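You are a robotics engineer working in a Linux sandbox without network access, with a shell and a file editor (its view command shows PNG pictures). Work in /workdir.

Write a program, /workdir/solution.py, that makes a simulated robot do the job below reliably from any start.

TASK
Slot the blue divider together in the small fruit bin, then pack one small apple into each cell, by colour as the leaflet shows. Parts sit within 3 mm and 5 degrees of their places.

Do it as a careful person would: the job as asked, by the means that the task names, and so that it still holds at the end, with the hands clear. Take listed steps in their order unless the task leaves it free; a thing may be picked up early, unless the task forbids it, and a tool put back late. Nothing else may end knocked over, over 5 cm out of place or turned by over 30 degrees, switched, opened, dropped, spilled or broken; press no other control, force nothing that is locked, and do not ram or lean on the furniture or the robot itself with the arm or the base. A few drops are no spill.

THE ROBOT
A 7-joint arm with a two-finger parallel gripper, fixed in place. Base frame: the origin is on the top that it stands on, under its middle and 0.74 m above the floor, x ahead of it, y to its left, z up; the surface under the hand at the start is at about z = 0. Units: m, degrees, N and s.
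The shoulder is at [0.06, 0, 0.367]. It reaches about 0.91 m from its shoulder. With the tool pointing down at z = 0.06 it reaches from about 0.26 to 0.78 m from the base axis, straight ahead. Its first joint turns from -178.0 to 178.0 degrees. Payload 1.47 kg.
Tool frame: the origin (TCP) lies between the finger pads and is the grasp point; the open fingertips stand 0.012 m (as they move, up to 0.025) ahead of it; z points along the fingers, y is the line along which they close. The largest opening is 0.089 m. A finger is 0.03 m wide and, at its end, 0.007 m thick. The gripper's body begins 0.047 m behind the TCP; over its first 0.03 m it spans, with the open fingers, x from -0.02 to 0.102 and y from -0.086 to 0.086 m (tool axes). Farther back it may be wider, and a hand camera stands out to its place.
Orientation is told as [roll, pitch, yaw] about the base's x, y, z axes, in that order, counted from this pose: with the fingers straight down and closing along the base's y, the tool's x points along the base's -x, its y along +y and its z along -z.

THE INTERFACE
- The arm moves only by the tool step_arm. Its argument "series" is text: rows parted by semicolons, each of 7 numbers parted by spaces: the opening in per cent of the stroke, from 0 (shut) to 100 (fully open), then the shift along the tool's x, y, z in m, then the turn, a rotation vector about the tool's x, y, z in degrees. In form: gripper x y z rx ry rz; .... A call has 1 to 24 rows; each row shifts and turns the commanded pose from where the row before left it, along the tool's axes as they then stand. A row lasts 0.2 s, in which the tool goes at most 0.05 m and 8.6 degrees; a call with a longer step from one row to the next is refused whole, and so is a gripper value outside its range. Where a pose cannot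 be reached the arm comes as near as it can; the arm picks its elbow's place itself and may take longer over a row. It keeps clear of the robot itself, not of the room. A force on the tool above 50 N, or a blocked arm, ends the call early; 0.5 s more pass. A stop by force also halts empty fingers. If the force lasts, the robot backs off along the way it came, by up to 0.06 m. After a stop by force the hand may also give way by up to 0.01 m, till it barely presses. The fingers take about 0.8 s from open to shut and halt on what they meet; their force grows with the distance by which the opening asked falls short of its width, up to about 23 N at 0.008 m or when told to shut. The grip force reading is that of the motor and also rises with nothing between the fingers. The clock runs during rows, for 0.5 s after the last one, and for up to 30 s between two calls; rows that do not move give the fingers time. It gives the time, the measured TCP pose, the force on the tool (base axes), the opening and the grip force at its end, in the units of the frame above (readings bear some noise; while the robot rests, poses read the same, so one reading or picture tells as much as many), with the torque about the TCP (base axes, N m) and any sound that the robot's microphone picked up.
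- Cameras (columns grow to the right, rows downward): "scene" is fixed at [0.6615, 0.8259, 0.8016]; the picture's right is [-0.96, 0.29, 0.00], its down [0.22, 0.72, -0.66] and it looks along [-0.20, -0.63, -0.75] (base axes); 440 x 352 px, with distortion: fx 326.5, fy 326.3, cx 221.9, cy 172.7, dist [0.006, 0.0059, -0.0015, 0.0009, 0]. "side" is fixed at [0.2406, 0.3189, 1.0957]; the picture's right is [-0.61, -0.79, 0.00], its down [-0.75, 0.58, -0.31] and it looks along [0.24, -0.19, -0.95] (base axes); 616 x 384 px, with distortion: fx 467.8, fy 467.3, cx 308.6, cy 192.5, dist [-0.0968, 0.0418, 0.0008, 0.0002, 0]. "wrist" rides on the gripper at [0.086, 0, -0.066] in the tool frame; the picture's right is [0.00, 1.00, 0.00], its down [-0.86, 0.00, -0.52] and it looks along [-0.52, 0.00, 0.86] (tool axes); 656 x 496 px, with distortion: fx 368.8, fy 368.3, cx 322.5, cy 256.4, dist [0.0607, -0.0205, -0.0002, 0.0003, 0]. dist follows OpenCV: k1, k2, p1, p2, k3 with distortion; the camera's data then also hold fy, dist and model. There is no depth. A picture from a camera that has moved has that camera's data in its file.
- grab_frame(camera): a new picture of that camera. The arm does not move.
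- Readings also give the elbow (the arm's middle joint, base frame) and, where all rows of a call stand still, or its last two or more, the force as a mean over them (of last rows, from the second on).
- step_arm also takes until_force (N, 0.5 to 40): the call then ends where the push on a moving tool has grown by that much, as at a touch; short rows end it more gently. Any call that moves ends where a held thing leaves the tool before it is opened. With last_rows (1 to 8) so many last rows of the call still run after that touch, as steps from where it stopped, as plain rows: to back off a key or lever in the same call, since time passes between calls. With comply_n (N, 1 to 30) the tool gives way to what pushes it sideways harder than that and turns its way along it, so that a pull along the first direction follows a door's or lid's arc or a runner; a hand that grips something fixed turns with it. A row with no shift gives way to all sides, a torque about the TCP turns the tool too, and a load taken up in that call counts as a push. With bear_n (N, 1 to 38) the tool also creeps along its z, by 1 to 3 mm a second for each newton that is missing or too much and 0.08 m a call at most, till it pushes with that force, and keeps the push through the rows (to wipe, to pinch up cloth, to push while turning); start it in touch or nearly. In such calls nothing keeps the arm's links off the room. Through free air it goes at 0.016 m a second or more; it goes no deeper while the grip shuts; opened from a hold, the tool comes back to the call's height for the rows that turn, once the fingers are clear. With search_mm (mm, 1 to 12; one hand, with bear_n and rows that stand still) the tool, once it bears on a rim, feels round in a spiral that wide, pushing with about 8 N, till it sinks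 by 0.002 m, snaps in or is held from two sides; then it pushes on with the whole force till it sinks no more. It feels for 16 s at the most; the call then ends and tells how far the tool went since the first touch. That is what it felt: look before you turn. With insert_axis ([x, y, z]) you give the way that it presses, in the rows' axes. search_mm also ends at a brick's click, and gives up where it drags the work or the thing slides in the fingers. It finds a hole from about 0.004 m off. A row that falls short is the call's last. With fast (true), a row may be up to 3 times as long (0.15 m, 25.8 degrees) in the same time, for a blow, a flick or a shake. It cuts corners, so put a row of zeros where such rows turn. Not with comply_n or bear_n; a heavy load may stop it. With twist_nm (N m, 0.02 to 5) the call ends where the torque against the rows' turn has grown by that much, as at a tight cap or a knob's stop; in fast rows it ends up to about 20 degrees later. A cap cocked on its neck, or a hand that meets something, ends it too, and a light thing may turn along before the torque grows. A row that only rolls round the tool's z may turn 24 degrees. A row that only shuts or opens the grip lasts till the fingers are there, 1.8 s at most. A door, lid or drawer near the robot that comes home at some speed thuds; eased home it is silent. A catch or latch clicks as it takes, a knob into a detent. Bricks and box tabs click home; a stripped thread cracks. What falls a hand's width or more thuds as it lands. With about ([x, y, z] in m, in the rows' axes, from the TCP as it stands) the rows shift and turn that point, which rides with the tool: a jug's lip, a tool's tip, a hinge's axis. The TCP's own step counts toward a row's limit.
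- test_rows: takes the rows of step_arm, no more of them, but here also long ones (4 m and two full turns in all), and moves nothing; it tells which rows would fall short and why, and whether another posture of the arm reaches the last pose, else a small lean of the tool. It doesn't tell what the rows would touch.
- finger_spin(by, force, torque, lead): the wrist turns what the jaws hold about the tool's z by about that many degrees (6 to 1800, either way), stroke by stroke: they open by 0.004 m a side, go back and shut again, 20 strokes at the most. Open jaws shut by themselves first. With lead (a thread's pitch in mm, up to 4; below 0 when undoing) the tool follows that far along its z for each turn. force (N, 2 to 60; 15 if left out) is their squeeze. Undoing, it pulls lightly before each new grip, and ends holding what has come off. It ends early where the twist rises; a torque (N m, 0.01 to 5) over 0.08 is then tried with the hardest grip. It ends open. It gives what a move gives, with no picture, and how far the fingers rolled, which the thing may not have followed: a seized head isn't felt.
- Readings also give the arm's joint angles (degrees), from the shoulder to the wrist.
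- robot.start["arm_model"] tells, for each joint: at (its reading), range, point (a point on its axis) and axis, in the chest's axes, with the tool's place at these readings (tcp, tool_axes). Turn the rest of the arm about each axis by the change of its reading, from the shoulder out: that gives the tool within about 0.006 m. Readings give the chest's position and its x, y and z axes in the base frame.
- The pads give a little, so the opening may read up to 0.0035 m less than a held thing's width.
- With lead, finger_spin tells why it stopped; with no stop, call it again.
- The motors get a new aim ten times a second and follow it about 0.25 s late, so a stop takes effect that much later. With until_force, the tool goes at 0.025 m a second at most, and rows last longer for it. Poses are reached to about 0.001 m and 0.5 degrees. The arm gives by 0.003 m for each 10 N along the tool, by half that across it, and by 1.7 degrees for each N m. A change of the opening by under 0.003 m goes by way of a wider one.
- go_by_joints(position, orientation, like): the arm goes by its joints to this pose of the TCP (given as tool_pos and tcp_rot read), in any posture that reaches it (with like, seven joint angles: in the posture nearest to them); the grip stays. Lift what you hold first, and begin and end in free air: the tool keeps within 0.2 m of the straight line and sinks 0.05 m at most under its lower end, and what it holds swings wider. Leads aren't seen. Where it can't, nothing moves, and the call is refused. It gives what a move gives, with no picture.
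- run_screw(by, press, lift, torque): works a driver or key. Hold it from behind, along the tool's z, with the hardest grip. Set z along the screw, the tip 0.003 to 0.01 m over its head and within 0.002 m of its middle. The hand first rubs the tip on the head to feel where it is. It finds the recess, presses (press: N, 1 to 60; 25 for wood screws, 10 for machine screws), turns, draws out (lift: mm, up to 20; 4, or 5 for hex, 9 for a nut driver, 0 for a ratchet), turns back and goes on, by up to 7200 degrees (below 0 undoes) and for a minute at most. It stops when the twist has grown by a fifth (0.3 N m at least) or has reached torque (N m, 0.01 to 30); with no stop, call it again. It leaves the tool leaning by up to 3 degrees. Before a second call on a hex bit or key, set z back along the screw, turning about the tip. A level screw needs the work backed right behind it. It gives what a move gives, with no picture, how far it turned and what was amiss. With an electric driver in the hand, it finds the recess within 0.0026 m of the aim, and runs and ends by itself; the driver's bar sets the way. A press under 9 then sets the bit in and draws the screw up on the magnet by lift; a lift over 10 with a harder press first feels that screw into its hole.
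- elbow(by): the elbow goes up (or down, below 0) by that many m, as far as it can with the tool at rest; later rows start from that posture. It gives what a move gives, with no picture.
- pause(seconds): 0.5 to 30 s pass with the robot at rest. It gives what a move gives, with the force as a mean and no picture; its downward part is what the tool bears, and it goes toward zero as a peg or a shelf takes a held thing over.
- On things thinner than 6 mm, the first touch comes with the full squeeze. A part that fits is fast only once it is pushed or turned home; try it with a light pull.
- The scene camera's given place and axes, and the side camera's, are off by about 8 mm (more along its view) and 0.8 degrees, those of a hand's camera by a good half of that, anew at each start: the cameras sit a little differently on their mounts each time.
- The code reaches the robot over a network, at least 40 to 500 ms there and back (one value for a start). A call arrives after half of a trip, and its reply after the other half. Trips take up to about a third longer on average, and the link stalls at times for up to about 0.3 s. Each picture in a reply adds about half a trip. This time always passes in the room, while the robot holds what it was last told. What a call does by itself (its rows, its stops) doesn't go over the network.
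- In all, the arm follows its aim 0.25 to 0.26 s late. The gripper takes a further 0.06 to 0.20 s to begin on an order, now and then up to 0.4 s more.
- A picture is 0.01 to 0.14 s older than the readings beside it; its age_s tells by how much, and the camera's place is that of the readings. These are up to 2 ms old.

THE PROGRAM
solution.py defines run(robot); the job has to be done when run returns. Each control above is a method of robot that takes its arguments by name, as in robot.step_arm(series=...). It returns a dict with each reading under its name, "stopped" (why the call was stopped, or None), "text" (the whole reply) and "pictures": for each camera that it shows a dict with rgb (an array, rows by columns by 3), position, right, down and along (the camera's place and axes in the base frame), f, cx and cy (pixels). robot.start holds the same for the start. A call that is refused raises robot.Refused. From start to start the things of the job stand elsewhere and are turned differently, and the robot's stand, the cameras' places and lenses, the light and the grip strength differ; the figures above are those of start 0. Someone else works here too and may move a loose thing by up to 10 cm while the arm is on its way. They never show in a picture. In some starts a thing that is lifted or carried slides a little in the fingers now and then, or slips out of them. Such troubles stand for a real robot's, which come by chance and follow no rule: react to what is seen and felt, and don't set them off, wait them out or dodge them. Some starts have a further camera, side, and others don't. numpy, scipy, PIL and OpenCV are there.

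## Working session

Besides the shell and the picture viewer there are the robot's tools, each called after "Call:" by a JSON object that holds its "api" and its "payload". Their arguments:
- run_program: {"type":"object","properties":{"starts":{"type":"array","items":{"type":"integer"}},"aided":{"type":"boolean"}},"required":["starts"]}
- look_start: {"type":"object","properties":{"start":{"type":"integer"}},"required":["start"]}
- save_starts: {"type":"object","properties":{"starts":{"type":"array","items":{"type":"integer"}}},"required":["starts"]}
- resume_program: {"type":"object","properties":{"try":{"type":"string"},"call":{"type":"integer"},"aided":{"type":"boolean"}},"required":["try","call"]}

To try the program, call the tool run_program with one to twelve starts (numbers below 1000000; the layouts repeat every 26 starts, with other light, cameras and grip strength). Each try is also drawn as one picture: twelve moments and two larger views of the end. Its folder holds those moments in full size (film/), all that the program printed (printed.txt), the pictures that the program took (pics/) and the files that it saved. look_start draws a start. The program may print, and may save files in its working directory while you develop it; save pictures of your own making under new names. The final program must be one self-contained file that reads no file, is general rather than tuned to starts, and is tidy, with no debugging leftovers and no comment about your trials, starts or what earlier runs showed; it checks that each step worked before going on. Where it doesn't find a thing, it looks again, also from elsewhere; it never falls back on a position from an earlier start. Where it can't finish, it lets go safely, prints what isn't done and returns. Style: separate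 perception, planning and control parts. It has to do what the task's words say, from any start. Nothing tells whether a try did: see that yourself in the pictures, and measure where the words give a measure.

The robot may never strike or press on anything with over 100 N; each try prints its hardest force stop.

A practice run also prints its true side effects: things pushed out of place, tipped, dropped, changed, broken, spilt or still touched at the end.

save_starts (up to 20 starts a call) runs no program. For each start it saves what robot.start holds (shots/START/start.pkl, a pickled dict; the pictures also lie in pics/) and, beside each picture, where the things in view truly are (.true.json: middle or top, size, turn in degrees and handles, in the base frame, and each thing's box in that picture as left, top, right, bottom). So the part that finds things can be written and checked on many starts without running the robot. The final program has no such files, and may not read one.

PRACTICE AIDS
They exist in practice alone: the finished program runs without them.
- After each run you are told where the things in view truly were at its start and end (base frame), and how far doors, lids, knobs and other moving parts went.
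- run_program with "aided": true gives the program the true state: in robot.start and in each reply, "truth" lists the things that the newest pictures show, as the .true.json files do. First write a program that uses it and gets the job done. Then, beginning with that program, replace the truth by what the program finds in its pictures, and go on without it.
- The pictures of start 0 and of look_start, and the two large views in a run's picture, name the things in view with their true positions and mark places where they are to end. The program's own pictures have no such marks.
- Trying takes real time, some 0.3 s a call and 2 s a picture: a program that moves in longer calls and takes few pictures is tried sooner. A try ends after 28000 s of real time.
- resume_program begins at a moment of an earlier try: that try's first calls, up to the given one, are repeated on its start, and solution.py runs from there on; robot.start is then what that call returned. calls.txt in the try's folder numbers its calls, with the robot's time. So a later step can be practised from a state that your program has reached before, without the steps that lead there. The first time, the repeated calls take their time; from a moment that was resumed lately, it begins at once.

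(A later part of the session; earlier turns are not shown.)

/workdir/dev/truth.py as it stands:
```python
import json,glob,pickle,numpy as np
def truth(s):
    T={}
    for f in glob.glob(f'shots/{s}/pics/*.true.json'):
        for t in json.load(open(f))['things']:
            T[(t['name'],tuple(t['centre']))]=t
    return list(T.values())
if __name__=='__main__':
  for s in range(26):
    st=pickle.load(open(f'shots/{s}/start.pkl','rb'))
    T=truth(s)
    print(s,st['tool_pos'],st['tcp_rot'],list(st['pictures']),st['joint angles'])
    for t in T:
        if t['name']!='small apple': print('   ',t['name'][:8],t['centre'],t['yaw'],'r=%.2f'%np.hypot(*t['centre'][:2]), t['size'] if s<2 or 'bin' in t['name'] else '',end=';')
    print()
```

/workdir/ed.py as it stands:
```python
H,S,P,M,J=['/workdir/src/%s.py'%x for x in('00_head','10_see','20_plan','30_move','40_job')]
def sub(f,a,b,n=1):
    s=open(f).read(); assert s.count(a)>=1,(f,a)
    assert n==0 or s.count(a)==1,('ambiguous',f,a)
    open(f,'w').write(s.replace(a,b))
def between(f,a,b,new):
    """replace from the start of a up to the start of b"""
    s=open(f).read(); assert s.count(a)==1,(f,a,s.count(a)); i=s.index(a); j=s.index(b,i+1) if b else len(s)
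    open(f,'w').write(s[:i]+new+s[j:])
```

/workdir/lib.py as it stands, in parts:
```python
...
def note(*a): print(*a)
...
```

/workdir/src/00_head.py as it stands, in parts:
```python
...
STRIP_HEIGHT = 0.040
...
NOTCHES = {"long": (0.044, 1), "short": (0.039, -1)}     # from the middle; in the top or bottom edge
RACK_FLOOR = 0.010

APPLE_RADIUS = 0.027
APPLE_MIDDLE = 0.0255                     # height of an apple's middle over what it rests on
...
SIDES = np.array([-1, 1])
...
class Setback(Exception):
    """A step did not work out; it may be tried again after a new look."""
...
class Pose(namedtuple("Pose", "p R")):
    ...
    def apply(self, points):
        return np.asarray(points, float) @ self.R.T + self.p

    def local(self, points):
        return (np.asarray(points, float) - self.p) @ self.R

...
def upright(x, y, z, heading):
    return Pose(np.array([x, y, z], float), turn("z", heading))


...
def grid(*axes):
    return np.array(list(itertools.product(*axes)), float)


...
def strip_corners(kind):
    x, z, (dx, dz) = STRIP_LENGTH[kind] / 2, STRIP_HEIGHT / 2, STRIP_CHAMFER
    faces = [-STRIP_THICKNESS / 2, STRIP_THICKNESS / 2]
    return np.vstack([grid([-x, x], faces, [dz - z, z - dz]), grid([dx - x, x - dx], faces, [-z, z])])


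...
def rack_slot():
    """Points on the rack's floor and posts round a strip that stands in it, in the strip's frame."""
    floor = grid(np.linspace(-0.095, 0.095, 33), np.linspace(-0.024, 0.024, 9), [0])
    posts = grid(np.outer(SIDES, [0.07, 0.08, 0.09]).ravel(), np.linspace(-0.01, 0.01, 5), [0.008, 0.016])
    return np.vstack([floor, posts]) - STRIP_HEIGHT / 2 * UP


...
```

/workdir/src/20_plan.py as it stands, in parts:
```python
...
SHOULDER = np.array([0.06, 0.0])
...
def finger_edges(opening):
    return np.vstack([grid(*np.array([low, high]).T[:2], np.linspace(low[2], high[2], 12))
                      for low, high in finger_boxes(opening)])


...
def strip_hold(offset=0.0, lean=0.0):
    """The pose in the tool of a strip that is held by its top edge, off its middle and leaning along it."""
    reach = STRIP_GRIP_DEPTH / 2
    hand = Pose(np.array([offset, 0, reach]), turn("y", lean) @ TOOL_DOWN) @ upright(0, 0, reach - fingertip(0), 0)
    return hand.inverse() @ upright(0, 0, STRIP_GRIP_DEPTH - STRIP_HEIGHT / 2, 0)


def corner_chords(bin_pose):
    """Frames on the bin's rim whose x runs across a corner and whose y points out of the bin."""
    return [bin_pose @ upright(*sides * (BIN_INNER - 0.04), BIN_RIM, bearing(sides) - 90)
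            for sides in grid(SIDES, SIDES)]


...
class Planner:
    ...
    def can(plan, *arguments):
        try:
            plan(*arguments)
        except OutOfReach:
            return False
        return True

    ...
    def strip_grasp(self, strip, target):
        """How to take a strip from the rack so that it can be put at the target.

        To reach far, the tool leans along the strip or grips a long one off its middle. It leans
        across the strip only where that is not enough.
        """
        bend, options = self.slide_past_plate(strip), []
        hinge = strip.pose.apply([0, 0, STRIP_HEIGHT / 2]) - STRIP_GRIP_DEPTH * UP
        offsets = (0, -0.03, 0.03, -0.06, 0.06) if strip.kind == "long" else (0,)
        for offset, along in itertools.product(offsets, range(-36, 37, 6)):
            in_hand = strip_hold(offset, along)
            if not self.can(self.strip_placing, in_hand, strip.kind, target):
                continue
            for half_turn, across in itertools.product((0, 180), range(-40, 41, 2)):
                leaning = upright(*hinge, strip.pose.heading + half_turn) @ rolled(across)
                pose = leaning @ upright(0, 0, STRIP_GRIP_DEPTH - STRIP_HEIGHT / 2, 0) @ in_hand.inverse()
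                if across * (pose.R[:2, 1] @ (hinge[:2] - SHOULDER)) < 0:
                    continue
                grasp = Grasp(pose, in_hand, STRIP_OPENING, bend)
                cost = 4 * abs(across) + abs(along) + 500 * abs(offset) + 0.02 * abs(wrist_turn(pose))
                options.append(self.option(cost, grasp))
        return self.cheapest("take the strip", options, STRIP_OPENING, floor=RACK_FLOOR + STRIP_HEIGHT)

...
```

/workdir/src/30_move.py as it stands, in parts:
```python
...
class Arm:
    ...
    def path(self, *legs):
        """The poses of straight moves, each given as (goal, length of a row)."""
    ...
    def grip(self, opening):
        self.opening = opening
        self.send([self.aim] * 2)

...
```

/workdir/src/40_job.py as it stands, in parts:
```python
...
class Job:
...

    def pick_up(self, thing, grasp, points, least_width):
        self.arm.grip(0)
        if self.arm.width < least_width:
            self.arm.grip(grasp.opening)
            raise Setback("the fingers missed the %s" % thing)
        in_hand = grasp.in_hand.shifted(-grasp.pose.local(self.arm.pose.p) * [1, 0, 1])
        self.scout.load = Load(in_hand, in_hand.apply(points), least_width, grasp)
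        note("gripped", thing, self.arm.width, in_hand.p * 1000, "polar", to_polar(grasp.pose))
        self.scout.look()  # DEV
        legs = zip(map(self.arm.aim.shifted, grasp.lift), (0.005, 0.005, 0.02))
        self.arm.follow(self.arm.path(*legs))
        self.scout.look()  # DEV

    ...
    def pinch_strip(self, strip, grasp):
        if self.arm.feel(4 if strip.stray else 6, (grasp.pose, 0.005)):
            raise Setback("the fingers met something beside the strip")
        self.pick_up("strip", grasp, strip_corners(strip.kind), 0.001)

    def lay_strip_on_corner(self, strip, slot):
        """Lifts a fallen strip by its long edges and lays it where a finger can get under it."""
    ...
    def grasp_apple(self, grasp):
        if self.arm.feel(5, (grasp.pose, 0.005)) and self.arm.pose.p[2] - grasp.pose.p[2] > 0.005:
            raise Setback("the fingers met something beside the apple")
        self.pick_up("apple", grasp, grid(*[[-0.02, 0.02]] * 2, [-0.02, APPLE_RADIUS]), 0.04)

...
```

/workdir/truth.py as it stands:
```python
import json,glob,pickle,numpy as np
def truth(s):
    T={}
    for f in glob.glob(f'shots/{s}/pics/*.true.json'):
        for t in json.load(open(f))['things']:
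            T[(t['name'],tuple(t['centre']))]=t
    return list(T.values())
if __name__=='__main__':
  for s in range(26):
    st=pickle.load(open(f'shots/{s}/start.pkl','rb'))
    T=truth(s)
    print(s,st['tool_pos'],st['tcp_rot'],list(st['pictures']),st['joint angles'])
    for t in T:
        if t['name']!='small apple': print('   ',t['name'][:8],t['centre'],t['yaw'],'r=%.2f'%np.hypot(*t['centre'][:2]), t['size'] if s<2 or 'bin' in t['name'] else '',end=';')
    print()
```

View /tmp/m.png

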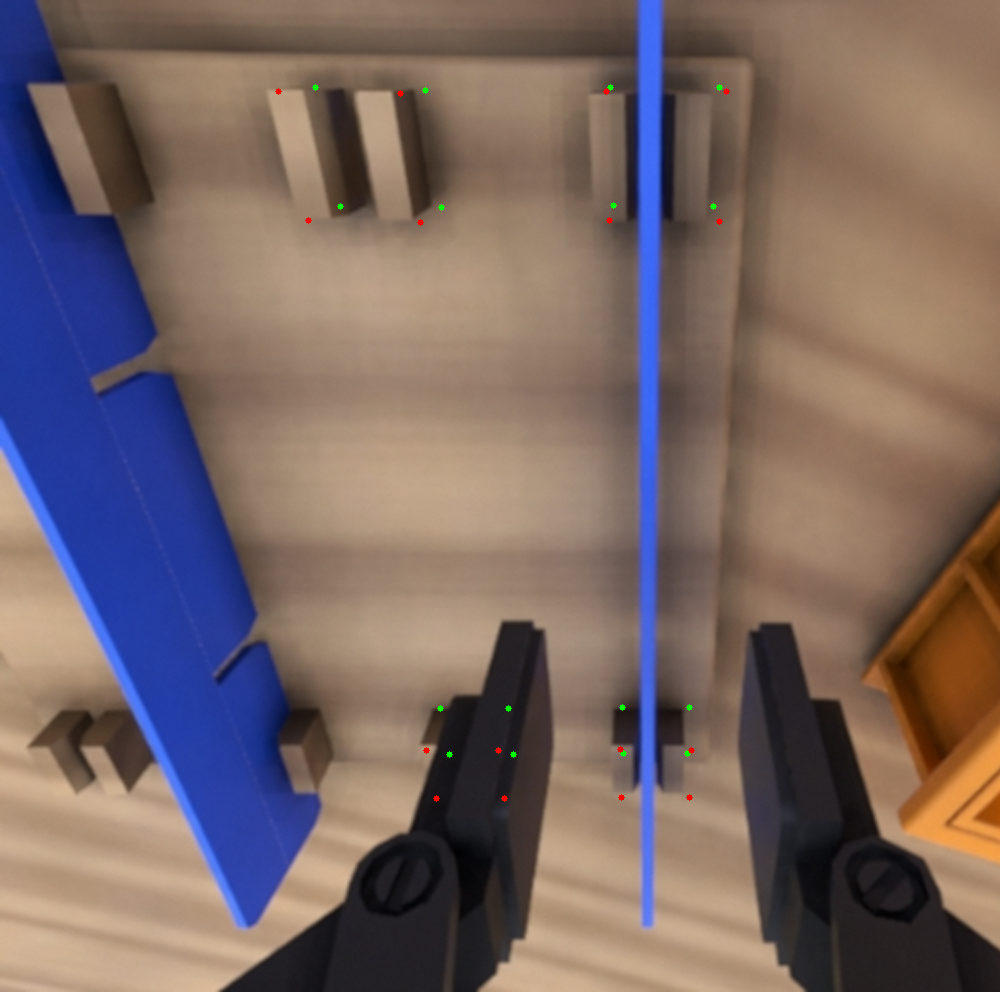

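```bash
cd /workdir && python3 - <<'E'
from ed import *
sub(P,'''        offsets = (0, -0.03, 0.03, -0.06, 0.06) if strip.kind == "long" else (0,)
        for offset, along in''','''        rack = upright(*strip.pose.p, strip.pose.heading).apply(rack_slot())
        offsets = np.linspace(-0.06, 0.06, 9) if strip.kind == "long" else (0,)
        for offset, along in''')
sub(P,'''                if across * (pose.R[:2, 1] @ (hinge[:2] - SHOULDER)) < 0:
                    continue
''','''                if across * (pose.R[:2, 1] @ (hinge[:2] - SHOULDER)) < 0:
                    continue
''')
E
sed -n '/def strip_grasp/,/def scoop_grasp/p' src/20_plan.py; sed -n '/def cheapest/,/def can(/p' src/20_plan.py
```

```text
    def strip_grasp(self, strip, target):
        """How to take a strip from the rack so that it can be put at the target.

        To reach far, the tool leans along the strip or grips a long one off its middle. It leans
        across the strip only where that is not enough.
        """
        bend, options = self.slide_past_plate(strip), []
        hinge = strip.pose.apply([0, 0, STRIP_HEIGHT / 2]) - STRIP_GRIP_DEPTH * UP
        rack = upright(*strip.pose.p, strip.pose.heading).apply(rack_slot())
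        offsets = np.linspace(-0.06, 0.06, 9) if strip.kind == "long" else (0,)
        for offset, along in itertools.product(offsets, range(-36, 37, 6)):
            in_hand = strip_hold(offset, along)
            if not self.can(self.strip_placing, in_hand, strip.kind, target):
                continue
            for half_turn, across in itertools.product((0, 180), range(-40, 41, 2)):
                leaning = upright(*hinge, strip.pose.heading + half_turn) @ rolled(across)
                pose = leaning @ upright(0, 0, STRIP_GRIP_DEPTH - STRIP_HEIGHT / 2, 0) @ in_hand.inverse()
                if across * (pose.R[:2, 1] @ (hinge[:2] - SHOULDER)) < 0:
                    continue
                grasp = Grasp(pose, in_hand, STRIP_OPENING, bend)
                cost = 4 * abs(across) + abs(along) + 500 * abs(offset) + 0.02 * abs(wrist_turn(pose))
                options.append(self.option(cost, grasp))
        return self.cheapest("take the strip", options, STRIP_OPENING, floor=RACK_FLOOR + STRIP_HEIGHT)

    def scoop_grasp(self, strip, target, clutter):
    def cheapest(self, purpose, options, opening, load=None, travelling=False, margin=MARGIN, floor=LOW_THINGS):
        """Of (cost, poses, result) options, the result of the cheapest whose poses are all clear."""
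        options = sorted(options, key=lambda option: option[0])
        for first in range(0, len(options), 60):
            batch = options[first:first + 60]
            gaps = self.clearance([pose for _, poses, _ in batch for pose in poses], opening, load, travelling, floor)
            parts = np.split(gaps, np.cumsum([len(poses) for _, poses, _ in batch])[:-1])
            for part, (_, _, result) in zip(parts, batch):
                if part.min() >= margin:
                    return result
        raise OutOfReach("no way to %s was found" % purpose)

    @staticmethod
    def can(plan, *arguments):
```

```bash
cd /workdir && python3 - <<'E'
from ed import *
sub(P,'''        rack = upright(*strip.pose.p, strip.pose.heading).apply(rack_slot())
        offsets = np.linspace(-0.06, 0.06, 9) if strip.kind == "long" else (0,)
''','''        offsets = (0, -0.025, 0.025, -0.047, 0.047) if strip.kind == "long" else (0,)
''')
sub(P,'''            in_hand = strip_hold(offset, along)
            if not self.can(''','''            in_hand = strip_hold(offset, along)
            if not between_posts(in_hand) or not self.can(''')
sub(P,'''def corner_chords(bin_pose):''','''def between_posts(in_hand):
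    """Whether fingers that hold a strip so keep clear of the rack's posts, even if they lean across it."""
    along, _, up = in_hand.local(finger_edges(0)).T
    return np.abs(along[up + STRIP_HEIGHT / 2 < RACK_POST_HEIGHT + 0.01]).max() < RACK_POSTS[0] - 0.004


def corner_chords(bin_pose):''')
sub(H,'''RACK_FLOOR = 0.010
''','''RACK_FLOOR = 0.010
RACK_POSTS, RACK_POST_HEIGHT = (0.07, 0.09), 0.016       # they hold a strip this far from its middle
''')
sub(H,'''    posts = grid(np.outer(SIDES, [0.07, 0.08, 0.09]).ravel(), np.linspace(-0.01, 0.01, 5), [0.008, 0.016])
''','''    along = np.outer(SIDES, np.linspace(*RACK_POSTS, 3)).ravel()
    posts = grid(along, np.linspace(-0.01, 0.01, 5), [RACK_POST_HEIGHT / 2, RACK_POST_HEIGHT])
''')
sub(J,'''    def pick_up(self, thing, grasp, points, least_width):
        self.arm.grip(0)
        if self.arm.width < least_width:
            self.arm.grip(grasp.opening)
            raise Setback("the fingers missed the %s" % thing)
''','''    def pick_up(self, thing, grasp, points, least_width, most_width):
        """Shuts the fingers and, if what they hold is as wide as it should be, lifts it."""
        self.arm.grip(0)
        if not least_width < self.arm.width < most_width:
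            note("width", self.arm.width)
            self.arm.grip(grasp.opening)
            raise Setback("the fingers missed the %s" % thing)
''')
sub(J,'''        self.pick_up("strip", grasp, strip_corners(strip.kind), 0.001)

    def lay''','''        self.pick_up("strip", grasp, strip_corners(strip.kind), 0.001, 0.011)

    def lay''')
sub(J,'''        self.pick_up("strip", grasp, strip_corners(strip.kind), 0.001)
''','''        self.pick_up("strip", grasp, strip_corners(strip.kind), 0.001, STRIP_HEIGHT + 0.004)
''')
sub(J,'[-0.02, APPLE_RADIUS]), 0.04)','[-0.02, APPLE_RADIUS]), 0.04, 0.063)')
E
python3 /tmp/p1.py "[0,1,4,14,15,16,19,20,24,7,9,11,22,25]" | cut -c1-70; python3 - <<'E'
import sys; sys.path.insert(0,'/workdir')
from lib import *
print([(a,between_posts(strip_hold(0.047,a))) for a in range(-36,37,6)])
E
grep -v -E "joints|bin moved|  thread|truth in hand|settled" runs/035_start81852/log.txt | grep -B6 -A8 "no way" | cut -c1-200; grep -c "gripped apple" runs/035*/log.txt
```

```text
 0 (  0,  0, 0) (  0, 26, 0) (  0,  0, 0) (  0, 12, 0) | 10  5  0  0  
 1 ( 12, -0, 0) ( 36,  6, 5) (  0,  0, 0) ( 36, -0, 0) |  0  0  0  0  
 4 (  0,  0, 0) (  6,  8, 0) (  0,  0, 0) (  0,  0, 0) | 15  5  0  5  
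14 (  0,  0, 0) (  0, 18, 0) (  0,  0, 0) (  0,  4, 0) | 10 10  5  0  
15 ( 18, -0, 0) ( 18, 24, 5) (  0,  0, 0) ( 24, 12, 0) |  0 10 15  0  
16 (  6, -0, 0) ( 24, 10, 5) (  0,  0, 0) ( 30, -0, 0) |  5  5  0  0  
19 (  0,  0, 0) (  0, 22, 0) (  0,  0, 0) (  0,  8, 0) |  0  0  0  0  
20 (  0,  0, 0) (  6, 16, 0) (  0,  0, 0) (  6,  2, 0) |  0  5 10  0  
24 (  0,  0, 0) (  0, 18, 0) (  0,  0, 0) (  0,  4, 0) |  0  0  0  0  
 7 (  0,  0, 0) (  0,  0, 0) (  0,  0, 0) (  0,  0, 0) |  0  0  0  0  
 9 (  0,  0, 0) (  0,  0, 0) (  0,  0, 0) (  0,  0, 0) |  0  0  0  0  
11 (  0,  0, 0) (  0,  0, 0) (  0,  0, 0) (  0,  0, 0) |  0  0  0  0  
22 (  0,  0, 0) (  0,  0, 0) (  0,  0, 0) (  0,  0, 0) |  0  0  0  0  
25 (  0,  0, 0) (  0,  0, 0) (  0,  0, 0) (  0,  0, 0) |  0  0  0  0  
[(-36, np.True_), (-30, np.True_), (-24, np.True_), (-18, np.True_), (-12, np.True_), (-6, np.True_), (0, np.True_), (6, np.True_), (12, np.True_), (18, np.True_), (24, np.True_), (30, np.True_), (36, np.True_)]
[335 640s] packed y(-1, 0)[-3.   1.2] r(-1, 1)[-0.7  1.5] r(1, 1)[1.3 1. ] r(-1, -1)[-0.6 -0.7] r(1, -1)[ 0.7 -0.7]
[337 643s] close (-1, 0) [-1.952   0.7904 -0.    ] apple-truth [ 0.0117  0.8539 -0.5485]
[342 653s] gripped apple 0.0522 [ 0.055   0.     13.6485] polar [ 19.3079   0.302    0.0435 -53.3686   0.       0.    ]
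[351 670s] set down (-1, 0) [-0.6575 -0.2872  0.2    -0.0003  0.2     0.1766] 0.0522 widest 0.06530383203726256 wrist 21.239748511821745
[357 680s] packed y(-1, 0)[-0.7  0.3] r(1, 1)[0.9 0.8] r(1, -1)[ 0.6 -0.7] r(-1, 1)[-0.9  1.4] r(-1, -1)[-1.  -0.9]
[359 682s] close (-1, 0) [-0.1783  0.1077 -0.    ] apple-truth [ 0.0417  1.0276 -0.5485]
[361 687s] SETBACK no way to take the apple was found
[364 693s] packed y(-1, 0)[-0.6  0.3] r(1, 1)[0.7 0.8] r(1, -1)[ 0.3 -0.5] r(-1, -1)[-0.9 -0.8] r(-1, 1)[-1.2  1.4]
[367 699s] SETBACK no way to take the apple was found
[371 706s] packed y(-1, 0)[-0.8  0.3] r(-1, 1)[-1.1  1.6] r(-1, -1)[-1.1 -0.8] r(1, 1)[0.7 0.8] r(1, -1)[ 0.5 -0.6]
[374 712s] apple yellow [ 0.1385 -0.1318  0.0295]
[377 718s]   there? [-0.2951 -0.4601  0.    ]
[379 724s] gripped apple 0.0527 [-7.2762  0.     14.9408] polar [-60.6648   0.1642   0.0414  19.3352   4.9664  14.154 ]
[388 743s] set down (0, -1) [ 0.3242 -0.2661 -0.1904  0.0953 -0.1    -0.0173] 0.0527 widest 0.05759999999999999 wrist -35.38440569465661
[396 755s] packed y(-1, 0)[-0.5  0.4] y(0, -1)[-0.7 -0.2] r(-1, 1)[-0.7  1.4] r(1, 1)[1.3 0.9] r(-1, -1)[-0.6 -0.7] r(1, -1)[ 0.5 -0.5]
[398 757s] close (0, -1) [-0.348   0.8507 -0.    ] apple-truth [ 0.3776  1.0262 -0.5485]
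[401 762s] apple yellow [ 0.1799 -0.237   0.0295]
runs/035_start78000/log.txt:10
runs/035_start78963/log.txt:0
runs/035_start79926/log.txt:14
runs/035_start80889/log.txt:21
runs/035_start81852/log.txt:12
runs/035_start82815/log.txt:12
runs/035_start83778/log.txt:13
runs/035_start84741/log.txt:12
```

```bash
cd /workdir && grep -E "close|settled" runs/035_start80889/log.txt | cut -c1-130 | awk '/settled/{s=$4" "$5; next} {print $0}' | sed 's/apple-truth/ | /' | head -40; head -30 runs/035_start80889/log.txt | grep "] bin \["
```

```text
[197 381s] close (-1, -1) [ 2.0071  0.1831 -0.    ]  |  [-1.026   2.0485  0.408 ]
[217 421s] close (-1, -1) [-1.0449 -2.6026 -0.    ]  |  [1.9303 1.4467 0.408 ]
[237 460s] close (-1, -1) [-1.13    1.4168 -0.    ]  |  [-0.0265  1.3543  0.408 ]
[257 497s] close (-1, -1) [ 0.9021 -1.5516 -0.    ]  |  [-0.017   2.4893  0.408 ]
[280 545s] close (-1, -1) [ 0.9177 -1.3641 -0.    ]  |  [0.143  0.3173 0.408 ]
[300 581s] close (-1, -1) [-0.1678 -0.1771 -0.    ]  |  [-0.9299  0.0755  0.408 ]
[325 631s] close (-1, 1) [ 0.2237 -1.3019 -0.    ]  |  [-0.5062  1.4944  0.408 ]
[354 684s] close (1, -1) [-0.5548  0.0823 -0.    ]  |  [ 1.6944 -0.4724  0.408 ]
[379 736s] close (1, 1) [-1.4748 -1.305  -0.    ]  |  [-0.7779  1.2086  0.408 ]
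[400 783s] close (1, 1) [-0.4215 -0.7212 -0.    ]  |  [0.1187 0.4712 0.408 ]
[427 833s] close (-1, 0) [-2.7905 -3.5077 -0.    ]  |  [ 0.6554  1.0885 -0.592 ]
[448 870s] close (-1, 0) [-0.5628 -0.4207 -0.    ]  |  [ 1.3993  0.0469 -0.592 ]
[473 918s] close (0, -1) [ 0.8433 -2.0795 -0.    ]  |  [ 0.8394  0.2956 -0.592 ]
[493 957s] close (0, -1) [ 0.6269 -1.7147 -0.    ]  |  [-0.0033  1.0654 -0.592 ]
[515 998s] close (0, -1) [ 0.6333 -3.2461 -0.    ]  |  [ 0.9091  0.4958 -0.592 ]
[538 1048s] close (0, -1) [ 0.4445 -0.7276 -0.    ]  |  [-1.0493  1.0808 -0.592 ]
[563 1097s] close (0, 1) [ 1.1492  0.619  -0.    ]  |  [-0.898  -1.0309 -0.592 ]
[587 1143s] close (1, 0) [ 1.3439 -2.3621 -0.    ]  |  [-1.3     0.6876 -0.592 ]
[608 1179s] close (1, 0) [-0.8344 -0.1132 -0.    ]  |  [-1.3604  0.3521 -0.592 ]
[632 1226s] close (0, 0) [-1.4319  5.1283 -0.    ]  |  [-0.275  -0.3292  0.408 ]
[653 1264s] close (0, 0) [ 0.6429  0.7084 -0.    ]  |  [-0.3605  0.133   0.408 ]
[24 43s] bin [ 0.3835 -0.2751 -0.0001] 179.17753455167204 [ 0.0057 -0.001  -0.0182 -0.2475  0.2593  0.1008] leaflet [ 0.3314 -0.5644  0.    ] ryrygyryr ['red', 'yellow', 'green']
```

```bash
cd /workdir && ls && wc -l src/*.py && cat mk.sh dig.sh
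```

```text
__pycache__
dev
dig.sh
ed.py
lg.sh
lib.py
mk.sh
mkdrop.sh
mkfinal.py
mkres.sh
mkresa.sh
mont.py
pics
runs
shots
show.py
slides.py
solution.py
src
src_bak_021
src_bak_027
start0
truth.py
   215 src/00_head.py
   649 src/10_see.py
   562 src/20_plan.py
   114 src/30_move.py
   664 src/40_job.py
    63 src/90_dev.py
  2267 total
#!/bin/bash
cd /workdir; cat src/[0-8]*.py src/90_dev.py > solution.py; python3 -m py_compile solution.py
#!/bin/bash
for d in runs/$1*; do echo "== $d"; grep -E "SETBACK|STOP|TEXT|NOT THERE|Traceback|Error|SLID|LOST|!!" $d/log.txt | cut -c1-${2:-190}; done
```

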